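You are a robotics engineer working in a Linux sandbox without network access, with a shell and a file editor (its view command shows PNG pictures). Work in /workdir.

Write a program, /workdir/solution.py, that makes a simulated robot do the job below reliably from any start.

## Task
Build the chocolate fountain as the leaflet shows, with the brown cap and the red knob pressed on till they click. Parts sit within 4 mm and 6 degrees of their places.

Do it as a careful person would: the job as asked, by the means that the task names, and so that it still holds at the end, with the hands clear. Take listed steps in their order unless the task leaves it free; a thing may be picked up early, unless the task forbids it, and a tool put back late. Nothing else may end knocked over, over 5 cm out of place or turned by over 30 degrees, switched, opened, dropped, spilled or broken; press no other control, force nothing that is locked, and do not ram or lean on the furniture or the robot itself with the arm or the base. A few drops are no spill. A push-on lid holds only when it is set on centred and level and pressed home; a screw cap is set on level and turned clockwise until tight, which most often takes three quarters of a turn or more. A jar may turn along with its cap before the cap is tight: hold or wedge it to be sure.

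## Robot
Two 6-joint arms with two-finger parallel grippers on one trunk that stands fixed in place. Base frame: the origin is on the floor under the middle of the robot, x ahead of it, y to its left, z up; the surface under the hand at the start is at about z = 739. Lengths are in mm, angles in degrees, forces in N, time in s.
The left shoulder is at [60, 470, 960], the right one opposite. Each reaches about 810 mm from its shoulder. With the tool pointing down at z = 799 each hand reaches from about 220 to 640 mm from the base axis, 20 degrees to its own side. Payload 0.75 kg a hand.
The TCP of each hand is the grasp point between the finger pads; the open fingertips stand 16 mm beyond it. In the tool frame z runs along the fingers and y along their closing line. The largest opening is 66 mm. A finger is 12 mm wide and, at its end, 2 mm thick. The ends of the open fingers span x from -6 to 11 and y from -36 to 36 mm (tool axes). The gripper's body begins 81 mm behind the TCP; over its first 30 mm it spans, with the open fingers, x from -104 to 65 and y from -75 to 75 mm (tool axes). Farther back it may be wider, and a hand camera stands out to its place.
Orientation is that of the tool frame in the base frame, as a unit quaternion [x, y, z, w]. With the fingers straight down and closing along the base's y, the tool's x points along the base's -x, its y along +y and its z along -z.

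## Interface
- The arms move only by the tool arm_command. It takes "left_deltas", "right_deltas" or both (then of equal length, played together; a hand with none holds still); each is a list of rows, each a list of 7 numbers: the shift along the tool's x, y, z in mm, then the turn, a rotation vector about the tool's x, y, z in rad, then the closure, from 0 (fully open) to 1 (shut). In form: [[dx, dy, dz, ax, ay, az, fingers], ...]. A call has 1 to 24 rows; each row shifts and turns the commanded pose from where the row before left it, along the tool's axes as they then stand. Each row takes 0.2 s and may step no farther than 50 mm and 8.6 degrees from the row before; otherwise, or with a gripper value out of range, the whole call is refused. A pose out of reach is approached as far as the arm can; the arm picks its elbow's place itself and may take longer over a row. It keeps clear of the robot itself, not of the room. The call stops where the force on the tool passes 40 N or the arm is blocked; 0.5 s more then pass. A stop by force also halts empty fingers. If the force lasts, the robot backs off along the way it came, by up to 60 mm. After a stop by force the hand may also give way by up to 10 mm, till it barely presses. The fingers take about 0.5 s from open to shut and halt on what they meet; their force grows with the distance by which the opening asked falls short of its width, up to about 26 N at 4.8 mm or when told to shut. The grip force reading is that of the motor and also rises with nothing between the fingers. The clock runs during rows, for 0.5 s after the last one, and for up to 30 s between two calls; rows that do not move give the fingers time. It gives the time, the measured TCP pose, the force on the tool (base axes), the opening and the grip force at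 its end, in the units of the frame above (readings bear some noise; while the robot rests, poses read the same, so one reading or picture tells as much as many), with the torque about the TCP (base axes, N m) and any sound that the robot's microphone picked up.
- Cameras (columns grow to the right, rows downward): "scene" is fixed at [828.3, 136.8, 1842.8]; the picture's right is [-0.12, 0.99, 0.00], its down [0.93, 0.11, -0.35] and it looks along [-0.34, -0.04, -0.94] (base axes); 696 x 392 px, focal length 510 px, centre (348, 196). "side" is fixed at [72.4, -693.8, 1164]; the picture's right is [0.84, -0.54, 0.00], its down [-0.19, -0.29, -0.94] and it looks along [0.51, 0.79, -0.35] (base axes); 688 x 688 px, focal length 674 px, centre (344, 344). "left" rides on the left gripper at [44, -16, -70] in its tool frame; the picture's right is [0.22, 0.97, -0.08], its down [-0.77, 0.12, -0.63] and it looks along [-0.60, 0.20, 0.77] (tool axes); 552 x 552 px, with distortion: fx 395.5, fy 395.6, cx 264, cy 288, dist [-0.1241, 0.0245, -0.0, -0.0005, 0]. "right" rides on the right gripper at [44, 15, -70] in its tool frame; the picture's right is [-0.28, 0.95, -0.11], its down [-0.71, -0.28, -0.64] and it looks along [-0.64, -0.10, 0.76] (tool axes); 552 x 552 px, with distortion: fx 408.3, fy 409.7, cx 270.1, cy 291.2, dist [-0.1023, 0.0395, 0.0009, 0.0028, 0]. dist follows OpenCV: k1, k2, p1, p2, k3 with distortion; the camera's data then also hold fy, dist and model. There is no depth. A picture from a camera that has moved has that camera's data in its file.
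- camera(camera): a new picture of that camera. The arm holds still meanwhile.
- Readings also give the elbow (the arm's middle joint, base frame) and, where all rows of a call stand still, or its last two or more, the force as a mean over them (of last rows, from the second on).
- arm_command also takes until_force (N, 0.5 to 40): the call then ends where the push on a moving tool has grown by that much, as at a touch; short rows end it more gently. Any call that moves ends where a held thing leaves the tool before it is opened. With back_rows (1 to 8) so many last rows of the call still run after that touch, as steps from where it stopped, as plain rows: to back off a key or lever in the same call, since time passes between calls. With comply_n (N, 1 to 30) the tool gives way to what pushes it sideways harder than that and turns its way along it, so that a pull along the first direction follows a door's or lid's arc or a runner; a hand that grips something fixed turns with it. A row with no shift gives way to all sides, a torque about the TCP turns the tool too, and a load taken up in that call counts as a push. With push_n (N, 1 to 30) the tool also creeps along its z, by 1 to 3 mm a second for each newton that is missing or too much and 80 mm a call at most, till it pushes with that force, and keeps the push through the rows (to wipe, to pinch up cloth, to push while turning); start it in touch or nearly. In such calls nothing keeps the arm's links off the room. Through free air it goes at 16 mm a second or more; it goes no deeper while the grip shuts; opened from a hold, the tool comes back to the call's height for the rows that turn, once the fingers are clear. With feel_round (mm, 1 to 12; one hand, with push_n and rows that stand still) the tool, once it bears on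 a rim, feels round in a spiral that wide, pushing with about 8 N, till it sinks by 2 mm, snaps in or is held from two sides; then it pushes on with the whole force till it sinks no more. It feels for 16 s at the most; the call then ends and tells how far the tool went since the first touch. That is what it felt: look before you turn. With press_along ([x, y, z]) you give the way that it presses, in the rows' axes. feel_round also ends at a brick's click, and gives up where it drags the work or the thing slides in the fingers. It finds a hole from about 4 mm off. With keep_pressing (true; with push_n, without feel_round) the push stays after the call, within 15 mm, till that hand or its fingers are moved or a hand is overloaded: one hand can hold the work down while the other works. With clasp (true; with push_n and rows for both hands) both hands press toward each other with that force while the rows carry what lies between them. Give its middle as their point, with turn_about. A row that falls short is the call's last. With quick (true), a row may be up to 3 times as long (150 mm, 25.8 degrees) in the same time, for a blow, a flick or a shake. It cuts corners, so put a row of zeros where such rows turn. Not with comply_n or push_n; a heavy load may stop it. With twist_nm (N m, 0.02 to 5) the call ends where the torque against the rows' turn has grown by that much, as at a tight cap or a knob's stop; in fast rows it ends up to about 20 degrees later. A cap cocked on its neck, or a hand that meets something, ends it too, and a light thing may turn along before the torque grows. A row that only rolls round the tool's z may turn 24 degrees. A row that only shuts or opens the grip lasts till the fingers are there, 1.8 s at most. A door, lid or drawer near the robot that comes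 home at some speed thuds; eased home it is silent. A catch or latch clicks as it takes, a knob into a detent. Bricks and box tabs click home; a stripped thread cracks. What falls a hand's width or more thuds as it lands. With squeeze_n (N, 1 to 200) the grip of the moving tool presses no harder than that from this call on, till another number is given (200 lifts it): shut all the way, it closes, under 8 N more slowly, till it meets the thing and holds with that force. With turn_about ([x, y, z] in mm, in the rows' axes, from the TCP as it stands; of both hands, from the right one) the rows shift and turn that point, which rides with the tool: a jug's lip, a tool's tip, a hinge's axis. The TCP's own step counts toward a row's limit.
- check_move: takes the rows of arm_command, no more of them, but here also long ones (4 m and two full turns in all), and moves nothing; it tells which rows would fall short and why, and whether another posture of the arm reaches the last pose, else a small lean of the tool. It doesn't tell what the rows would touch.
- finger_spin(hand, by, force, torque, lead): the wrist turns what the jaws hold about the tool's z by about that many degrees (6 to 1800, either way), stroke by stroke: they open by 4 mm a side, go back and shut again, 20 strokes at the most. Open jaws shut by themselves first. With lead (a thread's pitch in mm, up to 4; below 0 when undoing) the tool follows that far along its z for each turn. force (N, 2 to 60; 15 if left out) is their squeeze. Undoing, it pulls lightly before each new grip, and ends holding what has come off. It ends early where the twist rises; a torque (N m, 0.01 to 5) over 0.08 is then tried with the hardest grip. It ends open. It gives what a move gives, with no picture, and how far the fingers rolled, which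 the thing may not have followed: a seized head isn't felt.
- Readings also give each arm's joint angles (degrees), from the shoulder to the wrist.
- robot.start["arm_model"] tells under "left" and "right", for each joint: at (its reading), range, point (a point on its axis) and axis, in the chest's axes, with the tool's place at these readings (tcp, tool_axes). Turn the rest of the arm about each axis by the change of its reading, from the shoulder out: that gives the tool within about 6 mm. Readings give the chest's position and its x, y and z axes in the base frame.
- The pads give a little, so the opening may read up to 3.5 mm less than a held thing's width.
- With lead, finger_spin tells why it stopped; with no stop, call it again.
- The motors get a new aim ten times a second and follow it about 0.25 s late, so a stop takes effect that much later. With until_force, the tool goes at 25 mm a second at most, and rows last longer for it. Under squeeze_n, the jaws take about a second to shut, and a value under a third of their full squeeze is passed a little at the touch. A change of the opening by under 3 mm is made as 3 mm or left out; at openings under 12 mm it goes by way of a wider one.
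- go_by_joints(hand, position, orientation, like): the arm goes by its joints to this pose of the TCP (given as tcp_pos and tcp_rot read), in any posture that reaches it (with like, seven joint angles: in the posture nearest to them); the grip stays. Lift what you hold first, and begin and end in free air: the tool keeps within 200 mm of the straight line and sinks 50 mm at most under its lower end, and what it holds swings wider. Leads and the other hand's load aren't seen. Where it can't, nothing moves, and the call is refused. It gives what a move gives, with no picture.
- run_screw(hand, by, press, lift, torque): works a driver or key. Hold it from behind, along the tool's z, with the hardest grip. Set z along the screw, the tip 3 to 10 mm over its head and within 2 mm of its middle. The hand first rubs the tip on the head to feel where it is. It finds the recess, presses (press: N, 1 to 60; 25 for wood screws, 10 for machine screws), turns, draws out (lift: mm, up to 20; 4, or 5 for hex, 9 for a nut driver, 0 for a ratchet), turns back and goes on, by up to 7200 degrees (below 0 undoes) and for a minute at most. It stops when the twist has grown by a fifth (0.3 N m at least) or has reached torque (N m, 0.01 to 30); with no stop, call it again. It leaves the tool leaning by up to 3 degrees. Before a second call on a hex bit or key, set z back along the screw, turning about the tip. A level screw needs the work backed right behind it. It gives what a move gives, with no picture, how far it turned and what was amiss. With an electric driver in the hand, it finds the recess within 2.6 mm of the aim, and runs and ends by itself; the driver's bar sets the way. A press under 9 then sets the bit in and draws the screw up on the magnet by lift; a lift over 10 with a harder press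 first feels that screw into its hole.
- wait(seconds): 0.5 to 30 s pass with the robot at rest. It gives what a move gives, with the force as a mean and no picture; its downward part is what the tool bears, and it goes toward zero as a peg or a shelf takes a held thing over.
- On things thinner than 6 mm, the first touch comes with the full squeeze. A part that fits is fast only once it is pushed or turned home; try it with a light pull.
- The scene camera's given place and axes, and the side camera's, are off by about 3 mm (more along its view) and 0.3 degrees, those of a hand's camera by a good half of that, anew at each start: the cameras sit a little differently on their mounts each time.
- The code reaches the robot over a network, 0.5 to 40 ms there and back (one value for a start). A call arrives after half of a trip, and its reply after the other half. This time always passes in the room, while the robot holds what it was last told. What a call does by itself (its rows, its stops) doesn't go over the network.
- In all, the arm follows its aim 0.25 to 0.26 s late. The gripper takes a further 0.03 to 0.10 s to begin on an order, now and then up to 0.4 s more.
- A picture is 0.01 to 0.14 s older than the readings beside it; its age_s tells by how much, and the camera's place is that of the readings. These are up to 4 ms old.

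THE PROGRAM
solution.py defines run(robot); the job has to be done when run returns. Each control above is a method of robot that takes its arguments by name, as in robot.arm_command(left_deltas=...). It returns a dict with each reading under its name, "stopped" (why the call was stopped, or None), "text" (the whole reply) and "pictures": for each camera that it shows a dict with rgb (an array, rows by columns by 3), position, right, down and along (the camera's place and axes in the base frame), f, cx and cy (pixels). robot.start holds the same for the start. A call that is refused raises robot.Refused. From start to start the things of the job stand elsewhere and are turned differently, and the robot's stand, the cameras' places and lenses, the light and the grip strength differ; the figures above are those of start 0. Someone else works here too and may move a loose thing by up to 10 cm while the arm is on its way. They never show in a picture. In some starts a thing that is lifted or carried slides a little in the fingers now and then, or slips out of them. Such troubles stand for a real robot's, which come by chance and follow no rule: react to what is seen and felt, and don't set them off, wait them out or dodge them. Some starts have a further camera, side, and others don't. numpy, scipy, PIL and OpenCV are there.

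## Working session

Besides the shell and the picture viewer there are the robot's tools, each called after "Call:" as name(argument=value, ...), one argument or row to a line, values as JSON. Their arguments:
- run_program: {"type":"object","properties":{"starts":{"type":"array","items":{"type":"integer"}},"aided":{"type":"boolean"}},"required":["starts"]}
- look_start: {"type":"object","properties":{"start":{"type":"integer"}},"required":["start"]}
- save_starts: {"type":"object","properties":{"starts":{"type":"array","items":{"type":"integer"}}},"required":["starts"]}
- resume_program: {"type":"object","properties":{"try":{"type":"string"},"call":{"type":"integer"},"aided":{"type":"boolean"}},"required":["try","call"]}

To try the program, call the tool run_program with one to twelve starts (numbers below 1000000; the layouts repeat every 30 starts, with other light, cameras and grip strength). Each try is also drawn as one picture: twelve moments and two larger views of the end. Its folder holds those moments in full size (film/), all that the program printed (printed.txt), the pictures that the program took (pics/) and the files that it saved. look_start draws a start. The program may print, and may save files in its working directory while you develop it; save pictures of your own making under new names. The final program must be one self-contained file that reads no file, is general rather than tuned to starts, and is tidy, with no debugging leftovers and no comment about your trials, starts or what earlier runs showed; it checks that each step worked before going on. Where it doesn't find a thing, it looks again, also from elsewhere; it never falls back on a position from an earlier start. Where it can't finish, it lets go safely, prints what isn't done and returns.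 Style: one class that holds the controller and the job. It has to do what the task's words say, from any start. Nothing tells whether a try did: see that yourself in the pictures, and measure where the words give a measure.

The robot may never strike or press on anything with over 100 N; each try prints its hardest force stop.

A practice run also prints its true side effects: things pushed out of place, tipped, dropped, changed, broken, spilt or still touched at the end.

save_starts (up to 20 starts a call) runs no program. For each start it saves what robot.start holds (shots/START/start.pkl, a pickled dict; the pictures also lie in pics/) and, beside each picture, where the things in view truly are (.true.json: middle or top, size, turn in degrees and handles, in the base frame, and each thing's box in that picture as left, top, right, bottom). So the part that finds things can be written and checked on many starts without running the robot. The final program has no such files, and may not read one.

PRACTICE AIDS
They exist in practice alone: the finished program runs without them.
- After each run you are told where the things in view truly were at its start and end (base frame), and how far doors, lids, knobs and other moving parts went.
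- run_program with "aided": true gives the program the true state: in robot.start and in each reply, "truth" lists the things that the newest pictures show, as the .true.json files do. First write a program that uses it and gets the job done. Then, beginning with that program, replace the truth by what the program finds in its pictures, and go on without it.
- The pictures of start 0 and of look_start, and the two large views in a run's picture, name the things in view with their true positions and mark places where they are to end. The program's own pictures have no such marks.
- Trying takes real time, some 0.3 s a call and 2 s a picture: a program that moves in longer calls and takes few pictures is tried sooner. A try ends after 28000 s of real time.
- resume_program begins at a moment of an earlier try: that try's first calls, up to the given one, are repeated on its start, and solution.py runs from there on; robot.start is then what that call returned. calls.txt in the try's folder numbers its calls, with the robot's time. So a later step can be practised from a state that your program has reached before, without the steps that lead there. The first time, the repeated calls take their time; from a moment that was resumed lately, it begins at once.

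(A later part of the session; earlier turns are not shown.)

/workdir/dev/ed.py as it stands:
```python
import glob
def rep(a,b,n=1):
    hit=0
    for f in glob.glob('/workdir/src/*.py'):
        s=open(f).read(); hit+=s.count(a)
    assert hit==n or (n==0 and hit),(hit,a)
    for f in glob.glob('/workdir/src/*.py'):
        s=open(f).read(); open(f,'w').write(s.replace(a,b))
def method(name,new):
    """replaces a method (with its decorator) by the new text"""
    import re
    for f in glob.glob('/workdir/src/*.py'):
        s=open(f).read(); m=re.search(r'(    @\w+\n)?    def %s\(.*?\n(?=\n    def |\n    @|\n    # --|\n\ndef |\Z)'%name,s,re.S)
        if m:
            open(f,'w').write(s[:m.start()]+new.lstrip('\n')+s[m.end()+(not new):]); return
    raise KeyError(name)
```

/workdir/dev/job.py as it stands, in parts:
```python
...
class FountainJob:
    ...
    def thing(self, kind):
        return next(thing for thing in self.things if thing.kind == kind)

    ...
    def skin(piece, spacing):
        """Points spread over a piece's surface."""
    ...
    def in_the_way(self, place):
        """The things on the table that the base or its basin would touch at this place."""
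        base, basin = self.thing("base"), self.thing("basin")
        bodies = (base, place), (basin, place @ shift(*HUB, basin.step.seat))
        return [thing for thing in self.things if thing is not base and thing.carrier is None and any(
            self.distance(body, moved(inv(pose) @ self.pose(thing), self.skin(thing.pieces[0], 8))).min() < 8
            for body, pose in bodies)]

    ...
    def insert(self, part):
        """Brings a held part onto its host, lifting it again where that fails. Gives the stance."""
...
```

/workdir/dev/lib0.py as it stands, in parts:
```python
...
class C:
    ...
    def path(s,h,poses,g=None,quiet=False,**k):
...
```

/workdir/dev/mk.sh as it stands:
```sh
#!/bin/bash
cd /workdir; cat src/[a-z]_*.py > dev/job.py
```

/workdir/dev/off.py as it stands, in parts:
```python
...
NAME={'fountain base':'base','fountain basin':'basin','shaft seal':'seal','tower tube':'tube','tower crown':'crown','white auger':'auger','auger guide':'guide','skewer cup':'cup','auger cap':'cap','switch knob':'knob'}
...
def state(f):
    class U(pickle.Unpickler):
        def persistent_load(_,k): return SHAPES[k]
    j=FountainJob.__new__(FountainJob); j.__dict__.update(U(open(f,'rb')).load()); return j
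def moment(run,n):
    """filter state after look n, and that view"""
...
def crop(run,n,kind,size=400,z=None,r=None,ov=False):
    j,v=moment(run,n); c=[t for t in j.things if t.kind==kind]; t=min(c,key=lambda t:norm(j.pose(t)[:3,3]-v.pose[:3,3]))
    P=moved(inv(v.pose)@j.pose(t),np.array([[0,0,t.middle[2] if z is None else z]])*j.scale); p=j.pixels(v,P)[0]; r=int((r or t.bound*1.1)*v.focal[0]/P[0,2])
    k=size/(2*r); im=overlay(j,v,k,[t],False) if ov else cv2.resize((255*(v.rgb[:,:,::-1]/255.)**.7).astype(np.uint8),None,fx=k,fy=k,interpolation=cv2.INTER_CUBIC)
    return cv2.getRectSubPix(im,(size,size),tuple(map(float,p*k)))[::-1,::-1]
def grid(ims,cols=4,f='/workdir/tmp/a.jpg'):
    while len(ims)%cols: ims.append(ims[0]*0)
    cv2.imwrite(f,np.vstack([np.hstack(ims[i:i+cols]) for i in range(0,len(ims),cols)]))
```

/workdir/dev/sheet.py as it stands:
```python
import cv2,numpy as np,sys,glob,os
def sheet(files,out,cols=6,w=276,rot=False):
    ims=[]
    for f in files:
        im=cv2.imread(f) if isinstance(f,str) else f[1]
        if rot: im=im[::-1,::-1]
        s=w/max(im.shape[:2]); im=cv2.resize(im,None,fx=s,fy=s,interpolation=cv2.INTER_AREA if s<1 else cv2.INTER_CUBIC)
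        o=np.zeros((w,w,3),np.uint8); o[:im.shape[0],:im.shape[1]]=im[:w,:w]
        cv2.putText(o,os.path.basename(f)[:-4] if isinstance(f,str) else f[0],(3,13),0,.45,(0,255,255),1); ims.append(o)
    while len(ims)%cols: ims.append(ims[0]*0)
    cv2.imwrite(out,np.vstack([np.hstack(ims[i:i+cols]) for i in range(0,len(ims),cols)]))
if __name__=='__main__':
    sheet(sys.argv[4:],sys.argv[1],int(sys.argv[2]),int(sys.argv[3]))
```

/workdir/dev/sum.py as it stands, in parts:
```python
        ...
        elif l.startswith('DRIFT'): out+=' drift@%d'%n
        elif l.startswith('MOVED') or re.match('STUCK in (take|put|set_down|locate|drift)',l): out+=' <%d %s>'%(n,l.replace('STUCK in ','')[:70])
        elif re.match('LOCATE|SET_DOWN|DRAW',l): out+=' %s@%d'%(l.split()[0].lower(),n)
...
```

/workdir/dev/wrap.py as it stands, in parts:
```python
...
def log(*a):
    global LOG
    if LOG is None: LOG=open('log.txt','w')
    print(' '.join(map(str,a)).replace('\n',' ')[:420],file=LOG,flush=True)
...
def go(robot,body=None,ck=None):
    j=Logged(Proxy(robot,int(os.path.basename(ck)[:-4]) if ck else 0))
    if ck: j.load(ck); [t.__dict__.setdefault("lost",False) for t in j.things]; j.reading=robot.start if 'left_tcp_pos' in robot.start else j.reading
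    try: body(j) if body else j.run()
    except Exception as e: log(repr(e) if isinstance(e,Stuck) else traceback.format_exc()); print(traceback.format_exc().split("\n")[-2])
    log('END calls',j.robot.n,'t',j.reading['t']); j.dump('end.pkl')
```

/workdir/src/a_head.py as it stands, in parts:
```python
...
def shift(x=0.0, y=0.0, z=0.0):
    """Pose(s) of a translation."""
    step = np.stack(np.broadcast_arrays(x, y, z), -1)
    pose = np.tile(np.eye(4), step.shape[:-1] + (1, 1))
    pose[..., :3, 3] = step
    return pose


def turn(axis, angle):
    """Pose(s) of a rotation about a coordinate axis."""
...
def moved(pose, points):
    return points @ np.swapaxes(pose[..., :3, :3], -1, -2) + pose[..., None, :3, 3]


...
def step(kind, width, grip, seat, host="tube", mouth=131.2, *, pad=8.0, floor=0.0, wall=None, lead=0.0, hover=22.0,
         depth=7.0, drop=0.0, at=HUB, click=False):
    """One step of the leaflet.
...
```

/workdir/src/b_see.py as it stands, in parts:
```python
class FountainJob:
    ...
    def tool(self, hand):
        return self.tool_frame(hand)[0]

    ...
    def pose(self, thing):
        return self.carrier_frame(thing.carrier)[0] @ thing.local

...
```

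```bash
cd /workdir; grep -E "#(120|123|12[5-9]|13[0-4]) look" runs/034_start29/log.txt | cut -c1-200; cd dev; python3 -c "
from off import *
grid([cv2.resize(cv2.imread('/workdir/runs/034_start29/ov/%03d.jpg'%n),(600,600)) for n in (120,123)],2)"
```

```text
   #120 look l: base 0.86 sh0.60 sp19 su4 [ 1.  -5.7  0.4] [-0.  0.]
   #123 look r: base 0.83 sh0.58 sp2 su1 [ 0.5 -0.7  0.1] [-0.  -0.1]; knob BAD 0.30 sh1.00 sp2 su3 [-1.9 -0.4  0. ] [0. 0.]
   #125 look r: base 0.81 sh0.61 sp0 su3 [ 0.  -0.1 -0.1] [-0. -0.]
   #128 look l: base 0.88 sh0.93 sp1 su0 [0.2 0.  0.1] [-0. -0.]
   #130 look l: base 0.86 sh0.85 sp1 su0 [ 0.2 -0.1  0.2] [ 0. -0.]
   #132 look l: base 0.83 sh0.68 sp1 su1 [ 0.   0.4 -0.1] [-0. -0.]; knob 0.85 sh1.00 sp2 su0 [ 0.3  0.2 -0. ] [-0. -0.]
```

View /workdir/tmp/a.jpg

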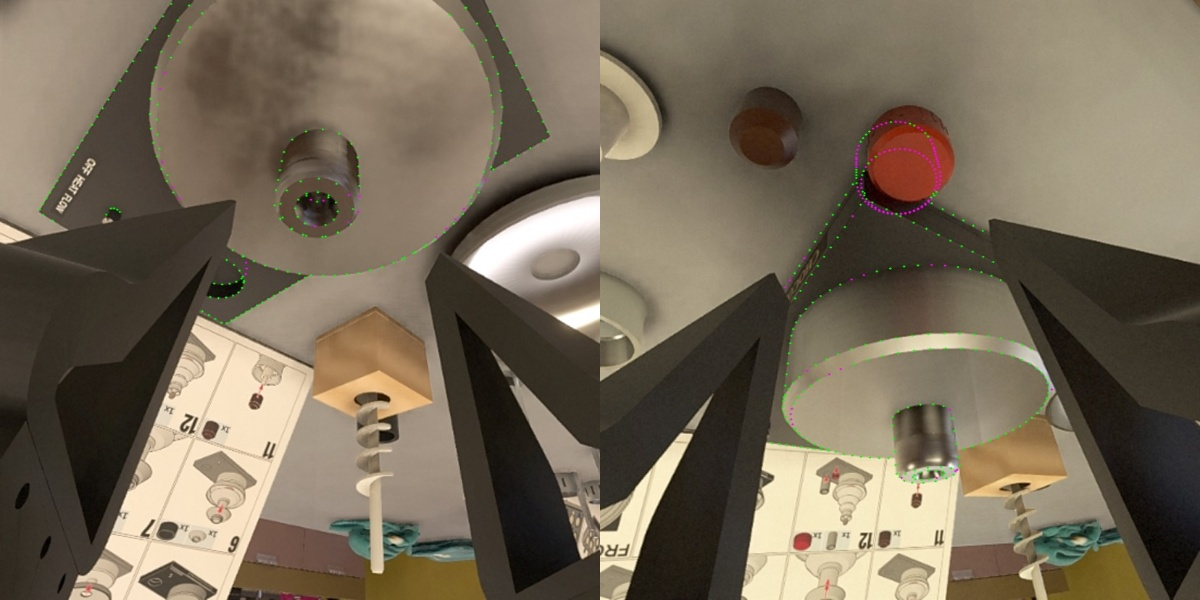

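```bash
cd /workdir/dev; python3 -c "
from off import *
ims=[crop('034:29',n,'knob',330) for n in (123,135)]+[crop('034:1',n,'knob',330) for n in (813,870)]
j,v=moment('034:29',120); a=v.rgb[330:552,0:222,::-1][::-1,::-1]; ims.append(cv2.resize(a,(330,330),interpolation=2))
import glob
ims+=[crop('034:2',n,k,330) for n,k in ((90,'seal'),(145,'short spacer'))]
n=[int(l.split()[0][1:]) for l in open('/workdir/runs/034_start2/log.txt') if 'look' in l and '; cap 0' in l][0]
ims.append(crop('034:2',n,'cap',330))
grid(ims,4)"; ls /workdir/tmp/*.png /workdir/tmp/*.jpg | head -40
```

```text
/workdir/tmp/a.jpg
/workdir/tmp/a.png
/workdir/tmp/b.png
/workdir/tmp/sc0.png
/workdir/tmp/sc12.png
/workdir/tmp/sc18.png
/workdir/tmp/sc6.pngTraceback (most recent call last):
  File "<string>", line 6, in <module>
    ims+=[crop('034:2',n,k,330) for n,k in ((90,'seal'),(145,'short spacer'))]
          ~~~~^^^^^^^^^^^^^^^^^
  File "/workdir/dev/off.py", line 65, in crop
    j,v=moment(run,n); c=[t for t in j.things if t.kind==kind]; t=min(c,key=lambda t:norm(j.pose(t)[:3,3]-v.pose[:3,3]))
        ~~~~~~^^^^^^^
  File "/workdir/dev/off.py", line 54, in moment
    d=glob.glob('/workdir/runs/*%s'%run.replace(':','_start'))[0]; j=state(f'{d}/ov/{n:03d}.pkl')
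                                                                     ~~~~~^^^^^^^^^^^^^^^^^^^^^^^
  File "/workdir/dev/off.py", line 51, in state
    j=FountainJob.__new__(FountainJob); j.__dict__.update(U(open(f,'rb')).load()); return j
                                                            ~~~~^^^^^^^^
FileNotFoundError: [Errno 2] No such file or directory: '/workdir/runs/034_start2/ov/145.pkl'
```

View /workdir/tmp/a.jpg

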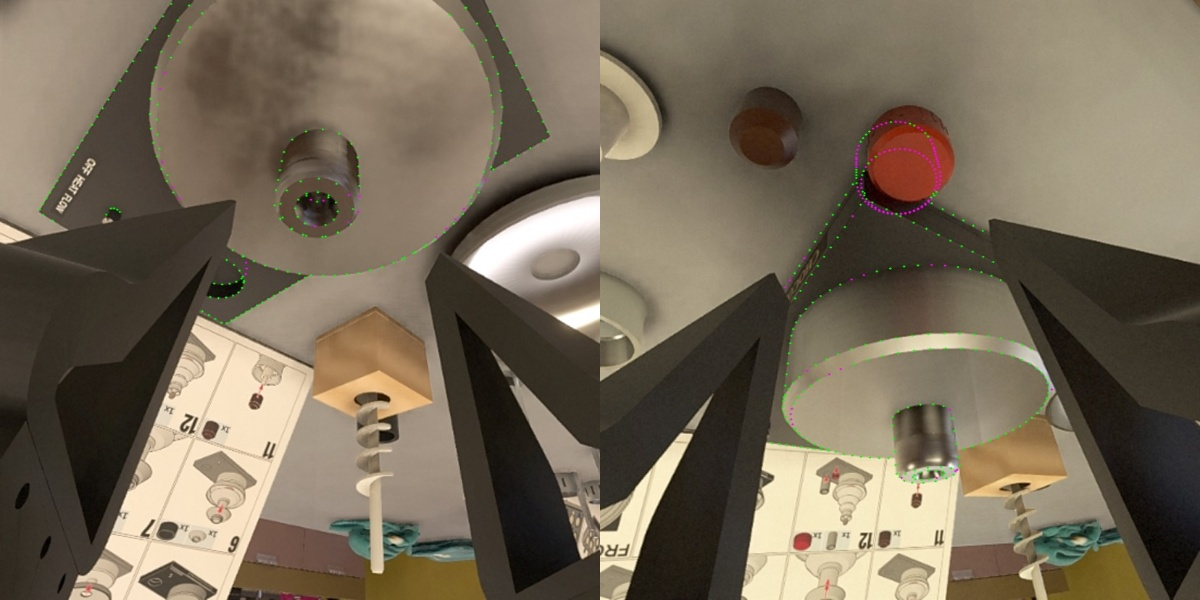

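```bash
cd /workdir/dev; python3 -c "
from off import *
ims=[crop('034:29',n,'knob',250) for n in (123,135)]+[crop('034:1',n,'knob',250) for n in (813,870)]
best=(0,)
for run in ('034:29','034:16','034:27','034:8'):
  for f in glob.glob('/workdir/runs/%s/ov/*.pkl'%run.replace(':','_start')):
    j=state(f); cam=j.pic[0]; L=j.thing('leaflet'); w=L.pieces[0].extent[0,1]; P=j.pose(L)
    c=moved(inv(j.tool(cam)@j.mounts[cam])@P,np.array([[15,w*.8,45.]]))[0]
    if c[2]>50 and abs(c[0]/c[2])<.35 and -.45<c[1]/c[2]<-.15: best=max(best,(1000/c[2],run,int(f.split('/')[-1][:-4])))
print(best); j,v=moment(*best[1:]); big=cv2.resize(v.rgb[::-1,::-1,::-1],(1000,1000),interpolation=2)[400:]
cv2.imwrite('/workdir/tmp/a.jpg',np.vstack([np.hstack(ims),big]))"
```

```text
(np.float64(5.099887237817625), '034:16', 812)
```

View /workdir/tmp/a.jpg

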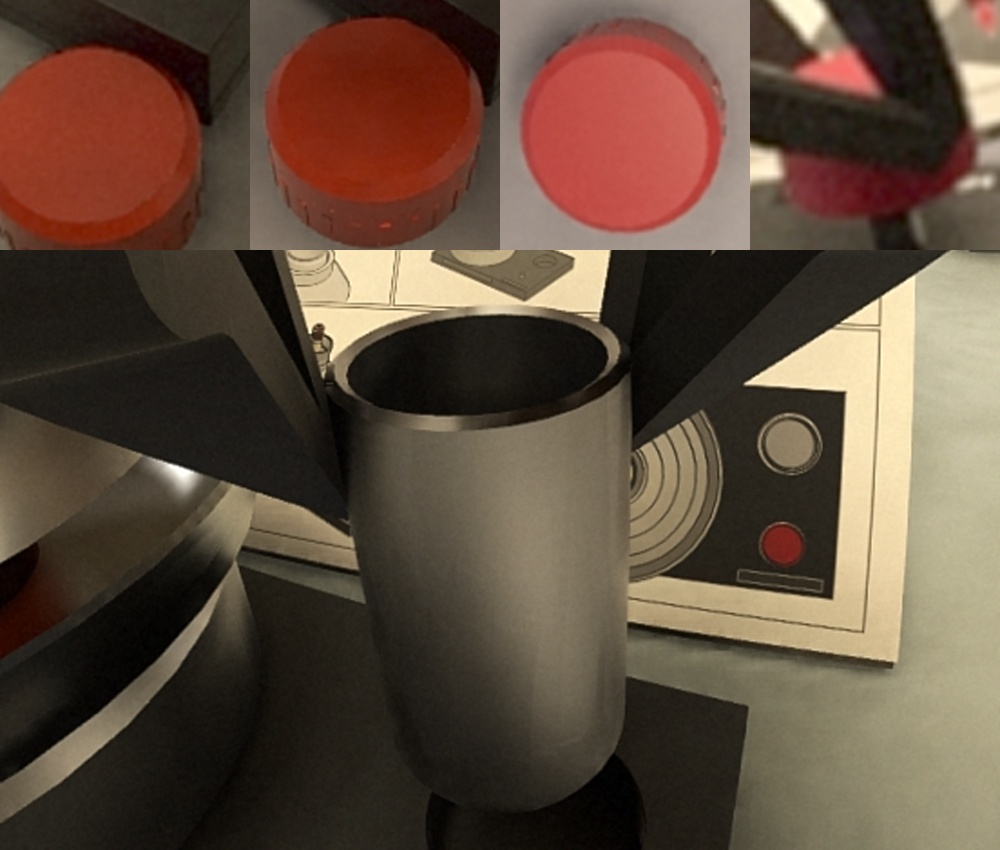

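```bash
cd /workdir; cat > tmp/e10.py <<'E'
import sys; sys.path.insert(0,'/workdir/dev')
from ed import *
rep("self.skin(thing.pieces[0], 8))).min() < 8","self.skin(thing.pieces[0], 8))).min() < 13")
s=open('/workdir/dev/wrap.py').read()
s=s.replace("""    log('END calls'""","""    if j.robot.truth and j.parts:
        T=[]
        for c in robot.start['pictures'] or ['scene']: T+=robot.camera(camera=c)['truth']
        b=[t for t in T if t['name']=='fountain base'][0]; F=shift(*b['centre'][:2],b['foot_top_z'][0])@turn(Z,b['yaw']); R=[]; un=[]
        for p in j.parts:
            c=moved(F,np.array([[*p.step.at,p.step.seat+p.height/2]])*j.scale)[0]
            C=[(round(norm(t['centre']-c),1),t['tilt'],p.kind) for t in T if NAME.get(t['name'],t['name'])==p.kind]
            R.append(min(C)) if C else un.append(p.kind)
        print('CHECK off %.1f %s %s'%max(R),'tilt %.1f %s %s'%max(R,key=lambda r:r[1]),'unseen',*un,'clicks',j.clicks)
    log('END calls'""")
open('/workdir/dev/wrap.py','w').write(s)
E
python3 tmp/e10.py; dev/mk.sh; rm -rf runs/02[0-9]_*/ov runs/01[1-9]_*/ov
```

```text
(no output)
```

Call:
run_program(
  starts=[9,11,12,18,19,22,23,25,28,24],
  aided=true,
)

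```text
start 9: the program ran to its end; ended at 1096 s after 910 calls; force stops 1, the hardest at 40 N; side effects: none; picture: runs/035_start9/film.png
truly, at the start (base frame, mm): fountain base middle [531.0, 30.0, 794.0], turned -100.0 degrees; fountain basin middle [409.0, 293.0, 766.0], turned 97.0 degrees; shaft seal middle [418.0, 560.0, 754.0], turned 17.0 degrees; tower tube middle [607.0, 301.0, 816.0], turned 137.0 degrees; long spacer middle [348.0, -11.0, 766.0], turned 158.0 degrees; large tier middle [375.0, -213.0, 763.0], turned -90.0 degrees; short spacer middle [595.0, 424.0, 761.0], turned -46.0 degrees; medium tier middle [563.0, -309.0, 763.0], turned -136.0 degrees; short spacer middle [368.0, -351.0, 761.0], turned 101.0 degrees; small tier middle [582.0, -157.0, 763.0], turned 52.0 degrees; tower crown middle [398.0, 38.0, 762.0], turned 111.0 degrees; white auger middle [743.0, 386.0, 841.0], turned -29.0 degrees; auger guide middle [369.0, 431.0, 764.0], turned 78.0 degrees; skewer cup middle [769.0, -293.0, 783.0], turned -58.0 degrees; auger cap middle [479.0, 424.0, 759.0], turned -59.0 degrees; switch knob middle [377.0, 108.0, 757.0], turned 111.0 degrees
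truly, at the end (base frame, mm): fountain base middle [531.0, 30.0, 794.0], turned -100.0 degrees; fountain basin middle [538.0, 76.0, 828.0], turned 119.0 degrees; shaft seal middle [538.0, 76.0, 821.0], turned 39.0 degrees; tower tube middle [538.0, 77.0, 892.0], turned 116.0 degrees; large tier middle [538.0, 76.0, 862.0], turned 151.0 degrees; short spacer middle [538.0, 78.0, 926.0], turned -26.0 degrees; medium tier middle [538.0, 76.0, 900.0], turned -38.0 degrees; small tier middle [538.0, 78.0, 937.0], turned 12.0 degrees; tower crown middle [538.0, 77.0, 964.0], turned 98.0 degrees; auger guide middle [538.0, 76.0, 968.0], turned 145.0 degrees; skewer cup middle [551.0, -57.0, 793.0], turned 32.0 degrees; auger cap middle [538.0, 75.0, 998.0], turned 3.0 degrees; switch knob middle [478.0, -45.0, 781.0], turned 104.0 degrees; egg basket middle [577.0, 596.0, 800.0], turned -122.0 degrees
CHECK off 2.4 1 short spacer tilt 1.2 1 medium tier unseen clicks 2

start 11: the program ran to its end; ended at 1155 s after 947 calls; force stops 0; side effects: none; picture: runs/035_start11/film.png
truly, at the start (base frame, mm): fountain base middle [477.0, 47.0, 794.0], turned 102.0 degrees; fountain basin middle [451.0, 289.0, 765.0], turned 79.0 degrees; shaft seal middle [399.0, 404.0, 754.0], turned -140.0 degrees; tower tube middle [726.0, 317.0, 816.0], turned -75.0 degrees; long spacer middle [437.0, 528.0, 765.0], turned -55.0 degrees; large tier middle [371.0, -194.0, 763.0], turned -160.0 degrees; short spacer middle [523.0, -310.0, 761.0], turned 144.0 degrees; medium tier middle [518.0, -165.0, 763.0], turned -74.0 degrees; short spacer middle [522.0, 406.0, 761.0], turned 97.0 degrees; small tier middle [363.0, -342.0, 763.0], turned -89.0 degrees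; tower crown middle [600.0, 445.0, 762.0], turned -173.0 degrees; white auger middle [602.0, 263.0, 841.0], turned 96.0 degrees; auger guide middle [308.0, 261.0, 763.0], turned 177.0 degrees; skewer cup middle [594.0, -304.0, 783.0], turned 4.0 degrees; auger cap middle [316.0, -80.0, 759.0], turned -37.0 degrees; switch knob middle [605.0, -223.0, 757.0], turned -170.0 degrees
truly, at the end (base frame, mm): fountain base middle [477.0, 47.0, 794.0], turned 102.0 degrees; fountain basin middle [487.0, 0.0, 829.0], turned 108.0 degrees; shaft seal middle [487.0, 1.0, 821.0], turned -22.0 degrees; tower tube middle [486.0, 2.0, 893.0], turned -109.0 degrees; large tier middle [486.0, 2.0, 863.0], turned 101.0 degrees; medium tier middle [487.0, 1.0, 900.0], turned -121.0 degrees; small tier middle [487.0, 2.0, 938.0], turned 177.0 degrees; tower crown middle [485.0, 2.0, 965.0], turned 76.0 degrees; auger guide middle [486.0, 2.0, 969.0], turned -85.0 degrees; skewer cup middle [429.0, 122.0, 793.0], turned 83.0 degrees; auger cap middle [486.0, 2.0, 999.0], turned -5.0 degrees; switch knob middle [499.0, 136.0, 781.0], turned 7.0 degrees; egg basket middle [534.0, 667.0, 794.0], turned -41.0 degrees; basket rack middle [402.0, 780.0, 773.0], turned -93.0 degrees
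The short spacer: the short spacer is not where it was.
CHECK off 2.1 1 crown tilt 1.1 1 small tier unseen clicks 2

start 12: the program ran to its end; ended at 1133 s after 924 calls; force stops 0; side effects: none; picture: runs/035_start12/film.png
truly, at the start (base frame, mm): fountain base middle [448.0, 117.0, 782.0], turned -91.0 degrees; fountain basin middle [402.0, 388.0, 753.0], turned -96.0 degrees; shaft seal middle [307.0, 526.0, 742.0], turned -125.0 degrees; tower tube middle [555.0, 459.0, 803.0], turned -120.0 degrees; long spacer middle [572.0, -4.0, 753.0], turned -80.0 degrees; large tier middle [324.0, -106.0, 751.0], turned -97.0 degrees; short spacer middle [378.0, 605.0, 749.0], turned -176.0 degrees; medium tier middle [508.0, -104.0, 751.0], turned 137.0 degrees; short spacer middle [609.0, 584.0, 749.0], turned -87.0 degrees; small tier middle [469.0, -289.0, 751.0], turned 22.0 degrees; tower crown middle [317.0, -290.0, 750.0], turned -16.0 degrees; white auger middle [551.0, 295.0, 828.0], turned 90.0 degrees; auger guide middle [300.0, 116.0, 751.0], turned 170.0 degrees; skewer cup middle [618.0, -254.0, 771.0], turned -11.0 degrees; auger cap middle [523.0, 565.0, 747.0], turned -139.0 degrees; switch knob middle [316.0, 232.0, 745.0], turned 127.0 degrees
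truly, at the end (base frame, mm): fountain base middle [448.0, 117.0, 782.0], turned -91.0 degrees; fountain basin middle [448.0, 164.0, 816.0], turned -93.0 degrees; tower tube middle [449.0, 164.0, 879.0], turned -166.0 degrees; long spacer middle [449.0, 163.0, 834.0], turned 66.0 degrees; large tier middle [450.0, 164.0, 849.0], turned -68.0 degrees; short spacer middle [449.0, 163.0, 912.0], turned 119.0 degrees; medium tier middle [449.0, 163.0, 886.0], turned -121.0 degrees; short spacer middle [450.0, 164.0, 875.0], turned -163.0 degrees; small tier middle [449.0, 163.0, 923.0], turned 156.0 degrees; tower crown middle [450.0, 163.0, 950.0], turned 17.0 degrees; auger guide middle [449.0, 164.0, 953.0], turned 159.0 degrees; skewer cup middle [481.0, 36.0, 781.0], turned 16.0 degrees; auger cap middle [448.0, 164.0, 983.0], turned -174.0 degrees; switch knob middle [408.0, 36.0, 769.0], turned -130.0 degrees; auger holder middle [550.0, 296.0, 766.0], turned -102.0 degrees
The long spacer: it is not where it was.
CHECK off 2.1 0 cup tilt 1.3 0 basin unseen clicks 2

start 18: the program ran to its end; ended at 1111 s after 906 calls; force stops 0; side effects: none; picture: runs/035_start18/film.png
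truly, at the start (base frame, mm): fountain base middle [477.0, -14.0, 794.0], turned -82.0 degrees; fountain basin middle [354.0, 248.0, 766.0], turned 64.0 degrees; shaft seal middle [586.0, 491.0, 754.0], turned 58.0 degrees; tower tube middle [677.0, 352.0, 816.0], turned -60.0 degrees; long spacer middle [292.0, 389.0, 766.0], turned 99.0 degrees; large tier middle [557.0, -239.0, 763.0], turned -71.0 degrees; short spacer middle [548.0, 327.0, 761.0], turned -85.0 degrees; medium tier middle [365.0, -279.0, 763.0], turned 9.0 degrees; short spacer middle [448.0, 493.0, 761.0], turned -80.0 degrees; small tier middle [388.0, -390.0, 763.0], turned -57.0 degrees; tower crown middle [334.0, -67.0, 762.0], turned 108.0 degrees; white auger middle [532.0, 213.0, 841.0], turned 17.0 degrees; auger guide middle [354.0, 60.0, 764.0], turned -115.0 degrees; skewer cup middle [579.0, -440.0, 784.0], turned 62.0 degrees; auger cap middle [614.0, -50.0, 759.0], turned 86.0 degrees; switch knob middle [305.0, 6.0, 757.0], turned -49.0 degrees
truly, at the end (base frame, mm): fountain base middle [477.0, -14.0, 794.0], turned -82.0 degrees; fountain basin middle [471.0, 32.0, 829.0], turned 11.0 degrees; shaft seal middle [471.0, 32.0, 821.0], turned -2.0 degrees; tower tube middle [471.0, 33.0, 893.0], turned -93.0 degrees; large tier middle [470.0, 33.0, 863.0], turned -123.0 degrees; medium tier middle [471.0, 33.0, 901.0], turned -86.0 degrees; short spacer middle [471.0, 32.0, 927.0], turned 150.0 degrees; small tier middle [470.0, 33.0, 939.0], turned 95.0 degrees; tower crown middle [470.0, 33.0, 966.0], turned 102.0 degrees; auger guide middle [471.0, 32.0, 969.0], turned -141.0 degrees; skewer cup middle [522.0, -92.0, 793.0], turned 95.0 degrees; auger cap middle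 [472.0, 32.0, 999.0], turned 69.0 degrees; switch knob middle [449.0, -102.0, 782.0], turned 81.0 degrees; basket rack middle [316.0, 656.0, 771.0], turned -80.0 degrees; egg basket middle [476.0, 583.0, 800.0], turned -109.0 degrees; egg basket middle [467.0, 684.0, 800.0], turned -85.0 degrees
The short spacer: the short spacer is not where it was.
CHECK off 1.7 0 cap tilt 1.0 1 small tier unseen clicks 2

start 19: the program ran to its end; ended at 1152 s after 971 calls; force stops 0; side effects: none; picture: runs/035_start19/film.png
truly, at the start (base frame, mm): fountain base middle [406.0, 114.0, 789.0], turned -64.0 degrees; fountain basin middle [327.0, 315.0, 762.0], turned -69.0 degrees; shaft seal middle [466.0, 533.0, 751.0], turned -156.0 degrees; tower tube middle [595.0, 352.0, 810.0], turned -118.0 degrees; long spacer middle [349.0, -277.0, 762.0], turned 67.0 degrees; large tier middle [576.0, -204.0, 760.0], turned -123.0 degrees; short spacer middle [382.0, 473.0, 758.0], turned 170.0 degrees; medium tier middle [365.0, -138.0, 760.0], turned -13.0 degrees; short spacer middle [244.0, 608.0, 758.0], turned -131.0 degrees; small tier middle [466.0, -296.0, 760.0], turned 16.0 degrees; tower crown middle [600.0, 506.0, 758.0], turned -20.0 degrees; white auger middle [473.0, 328.0, 833.0], turned 129.0 degrees; auger guide middle [275.0, 111.0, 760.0], turned 172.0 degrees; skewer cup middle [587.0, -311.0, 779.0], turned 109.0 degrees; auger cap middle [279.0, 4.0, 756.0], turned 110.0 degrees; switch knob middle [247.0, 213.0, 754.0], turned 179.0 degrees
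truly, at the end (base frame, mm): fountain base middle [406.0, 114.0, 789.0], turned -64.0 degrees; fountain basin middle [388.0, 154.0, 822.0], turned -77.0 degrees; tower tube middle [388.0, 155.0, 882.0], turned -95.0 degrees; long spacer middle [388.0, 155.0, 839.0], turned 4.0 degrees; large tier middle [388.0, 155.0, 854.0], turned -20.0 degrees; medium tier middle [387.0, 155.0, 889.0], turned 24.0 degrees; short spacer middle [388.0, 155.0, 915.0], turned 130.0 degrees; small tier middle [388.0, 155.0, 925.0], turned 166.0 degrees; tower crown middle [387.0, 155.0, 950.0], turned -73.0 degrees; auger guide middle [387.0, 155.0, 954.0], turned 62.0 degrees; skewer cup middle [468.0, 58.0, 788.0], turned 144.0 degrees; auger cap middle [387.0, 154.0, 982.0], turned 148.0 degrees; switch knob middle [407.0, 27.0, 777.0], turned 104.0 degrees; leaflet middle [681.0, 108.0, 877.0], turned -83.0 degrees; auger holder middle [473.0, 328.0, 774.0], turned -69.0 degrees
The knob: it doesn't go home.
       [  0. ,   0. ,   0. ,   1. ]]), slot=slice(50, 56, None), middle=array([ 0. ,  0. , 45.2]), bound=np.float64(144.939306263001), radius=np.float64(72.2), height=np.float64(88.5), score=np.float64(0.688378578954453), lost=False, last_seen=None, clicks=0, step=namespace(kind='base', width=28.7, grip=77, seat=0, host='tube', mouth=131.2, pad=8.0, floor=68, wall=None, lead=0.0, hover=22.0, depth=7.0, drop=0.0, at=(-45.86, 0.0), click=False))
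CHECK off 2.2 0 short spacer tilt 1.7 0 basin unseen clicks 2

start 22: the program ran to its end; ended at 275 s after 199 calls; force stops 0; side effects: none; picture: runs/035_start22/film.png
truly, at the start (base frame, mm): fountain base middle [445.0, 7.0, 781.0], turned -101.0 degrees; fountain basin middle [348.0, 234.0, 752.0], turned 153.0 degrees; shaft seal middle [426.0, 443.0, 740.0], turned 45.0 degrees; tower tube middle [561.0, 159.0, 803.0], turned 87.0 degrees; long spacer middle [569.0, 381.0, 752.0], turned 117.0 degrees; large tier middle [471.0, -238.0, 750.0], turned -13.0 degrees; short spacer middle [288.0, -390.0, 748.0], turned -73.0 degrees; medium tier middle [310.0, -206.0, 750.0], turned -17.0 degrees; short spacer middle [674.0, 287.0, 748.0], turned 85.0 degrees; small tier middle [516.0, -399.0, 750.0], turned 12.0 degrees; tower crown middle [311.0, 102.0, 748.0], turned -122.0 degrees; white auger middle [535.0, 294.0, 828.0], turned 53.0 degrees; auger guide middle [684.0, 395.0, 750.0], turned -127.0 degrees; skewer cup middle [576.0, -6.0, 770.0], turned -104.0 degrees; auger cap middle [277.0, 56.0, 746.0], turned -165.0 degrees; switch knob middle [562.0, -124.0, 744.0], turned -20.0 degrees
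truly, at the end (base frame, mm): fountain base middle [445.0, 7.0, 781.0], turned -101.0 degrees; fountain basin middle [453.0, 53.0, 816.0], turned 156.0 degrees; shaft seal middle [454.0, 53.0, 812.0], turned -10.0 degrees; tower tube middle [561.0, 159.0, 803.0], turned 87.0 degrees; long spacer middle [569.0, 381.0, 752.0], turned 117.0 degrees; large tier middle [471.0, -238.0, 750.0], turned -13.0 degrees; short spacer middle [288.0, -390.0, 748.0], turned -73.0 degrees; medium tier middle [310.0, -206.0, 750.0], turned -17.0 degrees; short spacer middle [454.0, 52.0, 830.0], turned 78.0 degrees; small tier middle [516.0, -399.0, 750.0], turned 12.0 degrees; tower crown middle [311.0, 102.0, 748.0], turned -122.0 degrees; white auger middle [535.0, 294.0, 828.0], turned 53.0 degrees; auger guide middle [684.0, 395.0, 750.0], turned -127.0 degrees; skewer cup middle [576.0, -6.0, 770.0], turned -104.0 degrees; auger cap middle [277.0, 56.0, 746.0], turned -165.0 degrees; switch knob middle [562.0, -124.0, 744.0], turned -20.0 degrees
The short spacer: it hasn't pressed the seal home.
Stopped: it can't be set down as it is held. Not done: seal, tube, long spacer, large tier, short spacer, medium tier, short spacer, small tier, crown, auger, guide, cap, cup, knob.
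CHECK off 490.1 0 small tier tilt 4.4 9 seal unseen clicks 0

start 23: the program ran to its end; ended at 1095 s after 930 calls; force stops 0; side effects: none; picture: runs/035_start23/film.png
truly, at the start (base frame, mm): fountain base middle [500.0, 44.0, 790.0], turned -103.0 degrees; fountain basin middle [431.0, 317.0, 762.0], turned -97.0 degrees; shaft seal middle [390.0, 543.0, 750.0], turned 85.0 degrees; tower tube middle [734.0, 390.0, 812.0], turned 169.0 degrees; long spacer middle [345.0, -34.0, 762.0], turned -159.0 degrees; large tier middle [338.0, -302.0, 759.0], turned 42.0 degrees; short spacer middle [608.0, 435.0, 757.0], turned 76.0 degrees; medium tier middle [516.0, -176.0, 759.0], turned 35.0 degrees; short spacer middle [790.0, 451.0, 757.0], turned -78.0 degrees; small tier middle [514.0, -315.0, 759.0], turned -100.0 degrees; tower crown middle [536.0, 462.0, 758.0], turned 65.0 degrees; white auger middle [621.0, 316.0, 836.0], turned 146.0 degrees; auger guide middle [401.0, -130.0, 760.0], turned 152.0 degrees; skewer cup middle [632.0, -295.0, 779.0], turned -140.0 degrees; auger cap middle [657.0, 184.0, 755.0], turned 52.0 degrees; switch knob middle [326.0, 159.0, 753.0], turned -6.0 degrees
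truly, at the end (base frame, mm): fountain base middle [500.0, 44.0, 790.0], turned -103.0 degrees; fountain basin middle [512.0, 89.0, 824.0], turned -142.0 degrees; tower tube middle [511.0, 90.0, 888.0], turned 133.0 degrees; long spacer middle [510.0, 90.0, 843.0], turned -160.0 degrees; large tier middle [511.0, 89.0, 858.0], turned 171.0 degrees; short spacer middle [511.0, 90.0, 922.0], turned 85.0 degrees; medium tier middle [511.0, 89.0, 895.0], turned 119.0 degrees; small tier middle [511.0, 90.0, 933.0], turned 35.0 degrees; tower crown middle [512.0, 89.0, 960.0], turned 59.0 degrees; auger guide middle [511.0, 90.0, 963.0], turned -178.0 degrees; skewer cup middle [514.0, -44.0, 789.0], turned -113.0 degrees; auger cap middle [511.0, 89.0, 993.0], turned 71.0 degrees; switch knob middle [443.0, -28.0, 777.0], turned -81.0 degrees; basket rack middle [460.0, 739.0, 769.0], turned -104.0 degrees; auger holder middle [619.0, 316.0, 774.0], turned -96.0 degrees
The basin: it is not between the fingers.
CHECK off 1.6 2 crown tilt 0.9 2 small tier unseen clicks 2

start 25: the program ran to its end; ended at 299 s after 225 calls; force stops 0; side effects: none; picture: runs/035_start25/film.png
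truly, at the start (base frame, mm): fountain base middle [480.0, -15.0, 780.0], turned -77.0 degrees; fountain basin middle [409.0, 242.0, 751.0], turned -85.0 degrees; shaft seal middle [486.0, 496.0, 739.0], turned 75.0 degrees; tower tube middle [568.0, 196.0, 802.0], turned 104.0 degrees; long spacer middle [547.0, 445.0, 751.0], turned -147.0 degrees; large tier middle [374.0, -258.0, 749.0], turned -108.0 degrees; short spacer middle [389.0, 504.0, 747.0], turned 143.0 degrees; medium tier middle [558.0, -268.0, 749.0], turned 53.0 degrees; short spacer middle [304.0, -411.0, 747.0], turned -107.0 degrees; small tier middle [484.0, -387.0, 749.0], turned -117.0 degrees; tower crown middle [352.0, -123.0, 747.0], turned -109.0 degrees; white auger middle [628.0, 413.0, 828.0], turned 129.0 degrees; auger guide middle [323.0, 62.0, 749.0], turned -138.0 degrees; skewer cup middle [720.0, -317.0, 769.0], turned -12.0 degrees; auger cap middle [341.0, 142.0, 745.0], turned 8.0 degrees; switch knob middle [608.0, 288.0, 743.0], turned -57.0 degrees
truly, at the end (base frame, mm): fountain base middle [480.0, -15.0, 780.0], turned -77.0 degrees; fountain basin middle [470.0, 31.0, 815.0], turned -73.0 degrees; shaft seal middle [469.0, 32.0, 807.0], turned -5.0 degrees; tower tube middle [568.0, 196.0, 802.0], turned 104.0 degrees; long spacer middle [547.0, 445.0, 751.0], turned -147.0 degrees; large tier middle [374.0, -258.0, 749.0], turned -108.0 degrees; short spacer middle [472.0, 27.0, 825.0], turned 150.0 degrees; medium tier middle [558.0, -268.0, 749.0], turned 53.0 degrees; short spacer middle [304.0, -411.0, 747.0], turned -107.0 degrees; small tier middle [484.0, -387.0, 749.0], turned -117.0 degrees; tower crown middle [352.0, -123.0, 747.0], turned -109.0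 degrees; white auger middle [628.0, 413.0, 828.0], turned 129.0 degrees; auger guide middle [323.0, 62.0, 749.0], turned -138.0 degrees; skewer cup middle [720.0, -317.0, 769.0], turned -12.0 degrees; auger cap middle [341.0, 142.0, 745.0], turned 8.0 degrees; switch knob middle [608.0, 288.0, 743.0], turned -57.0 degrees
The basin: it is not between the fingers.
Stopped: it can't be set down as it is held. Not done: seal, tube, long spacer, large tier, short spacer, medium tier, short spacer, small tier, crown, auger, guide, cap, cup, knob.
CHECK off 454.6 0 small tier tilt 0.8 0 basin unseen clicks 0

start 28: the program ran to its end; ended at 1090 s after 914 calls; force stops 0; side effects: none; picture: runs/035_start28/film.png
truly, at the start (base frame, mm): fountain base middle [436.0, 138.0, 790.0], turned -77.0 degrees; fountain basin middle [365.0, 347.0, 762.0], turned -85.0 degrees; shaft seal middle [341.0, 583.0, 751.0], turned 172.0 degrees; tower tube middle [561.0, 332.0, 811.0], turned -92.0 degrees; long spacer middle [606.0, 543.0, 762.0], turned 97.0 degrees; large tier middle [365.0, -84.0, 760.0], turned -166.0 degrees; short spacer middle [398.0, 520.0, 758.0], turned -56.0 degrees; medium tier middle [494.0, -224.0, 760.0], turned -10.0 degrees; short spacer middle [480.0, -56.0, 758.0], turned 157.0 degrees; small tier middle [641.0, -216.0, 760.0], turned 123.0 degrees; tower crown middle [693.0, 381.0, 759.0], turned -97.0 degrees; white auger middle [513.0, 402.0, 835.0], turned -35.0 degrees; auger guide middle [314.0, 168.0, 760.0], turned -76.0 degrees; skewer cup middle [709.0, -314.0, 779.0], turned 84.0 degrees; auger cap middle [355.0, -234.0, 756.0], turned 44.0 degrees; switch knob middle [336.0, 25.0, 754.0], turned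 173.0 degrees
truly, at the end (base frame, mm): fountain base middle [436.0, 138.0, 790.0], turned -77.0 degrees; fountain basin middle [427.0, 181.0, 823.0], turned -79.0 degrees; tower tube middle [426.0, 183.0, 884.0], turned -109.0 degrees; long spacer middle [425.0, 183.0, 841.0], turned 56.0 degrees; large tier middle [426.0, 183.0, 856.0], turned -144.0 degrees; short spacer middle [427.0, 182.0, 917.0], turned -99.0 degrees; medium tier middle [425.0, 182.0, 892.0], turned -59.0 degrees; short spacer middle [426.0, 182.0, 881.0], turned 168.0 degrees; small tier middle [427.0, 182.0, 928.0], turned -135.0 degrees; tower crown middle [426.0, 182.0, 954.0], turned -96.0 degrees; auger guide middle [426.0, 182.0, 957.0], turned -134.0 degrees; skewer cup middle [485.0, 67.0, 789.0], turned 123.0 degrees; auger cap middle [426.0, 182.0, 986.0], turned 98.0 degrees; switch knob middle [416.0, 52.0, 777.0], turned 131.0 degrees; auger holder middle [512.0, 402.0, 775.0], turned -70.0 degrees
The cap: the cap is not where it was.
CHECK off 1.6 0 long spacer tilt 1.2 1 medium tier unseen clicks 2

start 24: the program ran to its end; ended at 1299 s after 1040 calls; force stops 0; side effects: none; picture: runs/035_start24/film.png
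truly, at the start (base frame, mm): fountain base middle [464.0, 127.0, 792.0], turned -1.0 degrees; fountain basin middle [388.0, 304.0, 764.0], turned -89.0 degrees; shaft seal middle [331.0, 472.0, 753.0], turned -32.0 degrees; tower tube middle [695.0, 463.0, 813.0], turned 176.0 degrees; long spacer middle [435.0, 454.0, 764.0], turned -46.0 degrees; large tier middle [375.0, -208.0, 762.0], turned 131.0 degrees; short spacer middle [680.0, 352.0, 760.0], turned 93.0 degrees; medium tier middle [481.0, -353.0, 762.0], turned 90.0 degrees; short spacer middle [536.0, 483.0, 760.0], turned 12.0 degrees; small tier middle [614.0, -323.0, 762.0], turned 91.0 degrees; tower crown middle [416.0, -90.0, 760.0], turned -4.0 degrees; white auger middle [528.0, 334.0, 837.0], turned -35.0 degrees; auger guide middle [294.0, 205.0, 762.0], turned 52.0 degrees; skewer cup middle [543.0, -68.0, 781.0], turned 160.0 degrees; auger cap middle [308.0, -11.0, 758.0], turned 96.0 degrees; switch knob middle [286.0, 95.0, 756.0], turned 91.0 degrees
truly, at the end (base frame, mm): fountain base middle [437.0, 95.0, 792.0], turned -3.0 degrees; fountain basin middle [391.0, 97.0, 825.0], turned -138.0 degrees; shaft seal middle [391.0, 98.0, 818.0], turned -20.0 degrees; tower tube middle [391.0, 98.0, 887.0], turned 128.0 degrees; large tier middle [391.0, 98.0, 858.0], turned 52.0 degrees; short spacer middle [391.0, 98.0, 921.0], turned 94.0 degrees; medium tier middle [390.0, 98.0, 895.0], turned 11.0 degrees; small tier middle [391.0, 98.0, 931.0], turned 58.0 degrees; tower crown middle [390.0, 97.0, 957.0], turned 2.0 degrees; auger guide middle [391.0, 98.0, 961.0], turned 34.0 degrees; skewer cup middle [518.0, 123.0, 791.0], turned 152.0 degrees; auger cap middle [392.0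, 98.0, 990.0], turned 27.0 degrees; switch knob middle [515.0, 53.0, 780.0], turned 10.0 degrees; leaflet middle [734.0, 52.0, 888.0], turned -88.0 degrees; auger holder middle [528.0, 334.0, 776.0], turned -109.0 degrees; egg basket middle [495.0, 615.0, 799.0], turned -34.0 degrees
The knob: it doesn't go home.
       [  0. ,   0. ,   0. ,   1. ]]), slot=slice(50, 56, None), middle=array([ 0. ,  0. , 45.2]), bound=np.float64(144.939306263001), radius=np.float64(72.2), height=np.float64(88.5), score=np.float64(0.8441782671650466), lost=False, last_seen=None, clicks=0, step=namespace(kind='base', width=28.7, grip=77, seat=0, host='tube', mouth=131.2, pad=8.0, floor=68, wall=None, lead=0.0, hover=22.0, depth=7.0, drop=0.0, at=(-45.86, 0.0), click=False))
CHECK off 36.9 0 short spacer tilt 0.8 0 basin unseen auger clicks 1
```

```bash
cd /workdir; sed -i "s/elif l.startswith('MOVED') or/elif l.startswith('MOVED') and 'seal' not in l or/" dev/sum.py; python3 dev/sum.py 035 | cut -c1-700; grep -h Traceback runs/035_start19/log.txt | cut -c1-420
```

```text
035_start11: |bas@42JJJJ |sea@92?P drift@131JJJbP set_down@191b. |lonspa@258 <260 MOVED short spacer [519. 408. 770.] [441. 369. 761.] 0>... |shospa@490 LOSE @493 short spacer <493 take the short spacer is not where it was> locate@493....... |kno@858 set_down@875bP(snap)
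035_start12:. |sea@89?P drift@128JJbP set_down@183b. |lonspa@247 <249 MOVED long spacer [572. -4. 753.] [569. 4. 753.] 0> <250 MOVED long spacer [569. 4. 753.] [566. 11. 753.] 0> LOSE @251 long spacer it <251 take it is not where it was> locate@251 <251 MOVED long spacer [566. 11. 753.] [561. 24. 753.] 0> |lonspa@258 set_down@273b..... |cro@594 set_down@607b.....
035_start18:. |sea@92J?P drift@134JJbP set_down@190b..... |shospa@483 <485 MOVED short spacer [448. 493. 761.] [507. 474. 761.] 0> LOSE @487 short spacer <487 take the short spacer is not where it was> locate@487 <487 MOVED short spacer [510. 473. 761.] [525. 468. 761.] 0>........
035_start19: set_down@53b. |sea@114?P drift@155JP set_down@207b............ |kno@845P(snap)?TP?TP? <965 put it doesn't go home> |kno@965 INSPECT @965 knob CRASH
035_start22:. |sea@91?P drift@131JJbP? <186 drift it hasn't pressed the seal home> set_down@186 set_down@187 LOSE @192 short spacer N
035_start23: |bas@42 <55 the held thing left the to> LOSE @55 basin it is not <55 take it is not between the fingers> locate@58. |sea@110?P drift@149JJbP set_down@208b.............
035_start24: draw_base@42 set_down@83b. |sea@145?P drift@186JJbP set_down@244b..... |shospa@537 SLID SLID..... |cup@871 set_down@886b |kno@944JJJbP?TPTP <1034 put it doesn't go home> |kno@1034 INSPECT @1034 knob CRASH
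035_start25: |bas@42 <55 the held thing left the to> LOSE @55 basin it is not <55 put it is not between the fingers> locate@57. |sea@107J?P drift@153JJbP set_down@209 set_down@210 LOSE @217 short spacer N
035_start28:. |sea@90?P drift@129JJbP set_down@186b.... |medtie@413JJJb..... |cap@723 set_down@735b <753 MOVED auger cap [354. -21. 756.] [300. -25. 756.] 0> LOSE @755 cap <755 take the cap is not where it was> locate@757...
035_start9: |bas@42 SLID |sea@96?P drift@137JJbP <188 the force on the tool pass> set_down@195b.............
Traceback (most recent call last):   File "/workdir/dev/wrap.py", line 103, in go     try: body(j) if body else j.run()                               ~~~~~^^   File "/workdir/dev/job.py", line 2052, in run     self.persist(self.install, self.parts[index])     ~~~~~~~~~~~~^^^^^^^^^^^^^^^^^^^^^^^^^^^^^^^^^   File "/workdir/dev/job.py", line 1964, in persist     return deed(part, *more)   File "/workdir/dev/wrap.py", li
```

```bash
cd /workdir; python3 dev/lg.py 035:22 150 200 | cut -c1-1000; grep -E "#(17[6-9]|18[0-9]) t" runs/035_start22/log.txt | cut -c1-90; python3 dev/lg.py 035:25 195 220 | cut -c1-700; grep -E "#(20[0-9]) t" runs/035_start25/log.txt | cut -c1-90; grep -E "#(18[3-9]|190) t" runs/035_start9/log.txt | cut -c1-90
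```

```text
 #151 r: spacer 0.77; seal 0.78 sp0 su17 [-0.6 0.3 0.7] [0.3 0.2] #152 l: spacer 0.87; seal 0.72 (25.6|-5.,1.6) (17.3|-1.,-2.2) (15.6|-1.5,0.6) (13.0|-1.6,0.7) #156 r: spacer 0.47; seal BAD 0.38 #157 l: spacer 0.84; seal 0.70 (12.7|-1.7,0.8) (9.5|0.8,0.9) (6.0|2.3,-0.6) #160 r: spacer 0.52; seal BAD 0.39 #161 l: spacer 0.73; seal 0.75 (5.8|2.2,-0.5) (2.6|0.5,-0.6) (1.4|-0.5,0.1) #164 r: spacer 0.75; seal BAD 0.42 #165 l: spacer 0.77; seal 0.78 (1.1|-0.8,0.3) (1.1|-0.8,0.3) (-0.1|-1.6,1.4) J (-0.9|-0.7,1.3 F6) J (-1.2|0.1,1.) -> sink False
PRESS @170 left [453.8 50.3 836.2] [12. -0.1 24.] 0 #184 l: spacer BAD 0.33 -> likeliest 0.79 #185 r:  #186 l:  -> likeliest 0.71 -> seated False
TRUE seal [-0.1 -0.6 70.5] tilt 11 yaw 19 est [0.6 -0.8 67.5] tilt 10.4
STUCK in drift it hasn't pressed the seal home
SET_DOWN @186 short spacer
SET_DOWN @187 short spacer
LOSE @192 short spacer None
END calls 195 t 274.6
   #176 t245 l 4r [449.6  56.4 845.8] F [ 1.3 -1.7 14.5] gap 47.3 29.5   
   #177 t246 l 4r [449.7  56.1 844.3] F [-0.5  2.2 20.4] gap 47.1 30.0   
   #178 t247 l 4r [449.7  56.  840.4] F [-2.8  3.9 19.5] gap 46.8 28.8   
   #179 t249 l 4r [449.9  55.7 833.6] F [ 0.7 -2.  18.4] gap 45.5 24.9   
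   #180 t250 l 3r [449.6  55.6 832.6] F [ 1.6 -1.8  2.4] gap 45.5 30.6   
   #181 t251 l 3r [449.7  55.6 832.6] F [ 0.3 -0.4  6.2] gap 45.5 30.0   
   #182 t252 l 5r [445.7  60.7 856.1] F [-0.5  0.7 -3.3] gap 45.5 30.8   
   #183 t253 l 2r [450.6  55.8 868.6] F [ 0.3 -0.1 -4.2] gap 45.5 30.3   
   #187 t259 r 15r [ 266.1 -434.2 1017.1] F [2.8 1.2 1.8] gap 66.0 0.1   
   #188 t264 l 3r [451.9  55.4 863.4] F [-4.   4.8  1.8] gap 45.5 30.5   
   #189 t265 l 2r [452.6  54.7 855.2] F [-2.6  3.7  0. ] gap 45.5 31.3   
 #207 l: spacer 0.70 sp7 su21 [-0.1 -0.6 9.] [-2. -0.8] #208 r:  #209 l:  -> likeliest 0.76 -> seated True
TRUE seal [-0.3 0.6 65.6] tilt 0 yaw 0 est [-1. 0. 65.6] tilt 0.2
SET_DOWN @209 short spacer [384.6 506.9 733.9]
SET_DOWN @210 short spacer
LOSE @217 short spacer None
   #200 t270 l 4r [469.2  22.  839.7] F [-7.3  7.7 25.6] gap 45.9 31.2   
   #201 t271 l 4r [469.3  21.8 839.8] F [-6.6  7.5 29.7] gap 45.9 30.8   
   #202 t272 l 4r [469.3  21.6 831.3] F [ 0.6 -0.8 25.7] gap 45.5 30.2   
   #203 t274 l 3r [469.3  21.9 831.5] F [-1.3  1.4  9.9] gap 45.5 29.8   
   #204 t275 l 3r [469.5  21.5 831.8] F [-2.6  3.2  2.1] gap 45.5 29.9   
   #205 t276 l 5r [468.1  23.8 856.8] F [ 0.4  0.4 -3.1] gap 45.5 29.2   
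   #206 t277 l 2r [469.7  22.5 870.9] F [ 0.1  0.  -3.7] gap 45.5 29.4   
   #183 t248 l 4r [537.2  65.3 850.2] F [ 5.1 -3.6 23.5] gap 44.9 27.8   
   #184 t250 l 4r [537.2  65.3 850.1] F [ 7.8 -4.6 26.7] gap 44.9 27.2   
   #185 t251 l 4r [537.   65.2 850. ] F [ 5.8 -3.8 27.5] gap 44.9 26.8   
   #186 t252 l 4r [537.   65.1 850. ] F [10.2 -5.7 32.4] gap 44.9 27.2   
   #187 t253 l 4r [537.   65.2 850. ] F [ 7.2 -3.8 33.1] gap 44.9 27.5   
   #188 t255 l 4r [536.9  65.6 849.4] F [-3.4  2.1  3.2] gap 44.9 27.1  stopped in row 4 (
   #189 t256 l 3r [536.5  65.7 849.9] F [ 4.2 -4.5  5.3] gap 44.9 27.0   
   #190 t257 l 3r [537.9  64.7 850.1] F [ 4.9 -3.1  5. ] gap 44.9 27.2   
```

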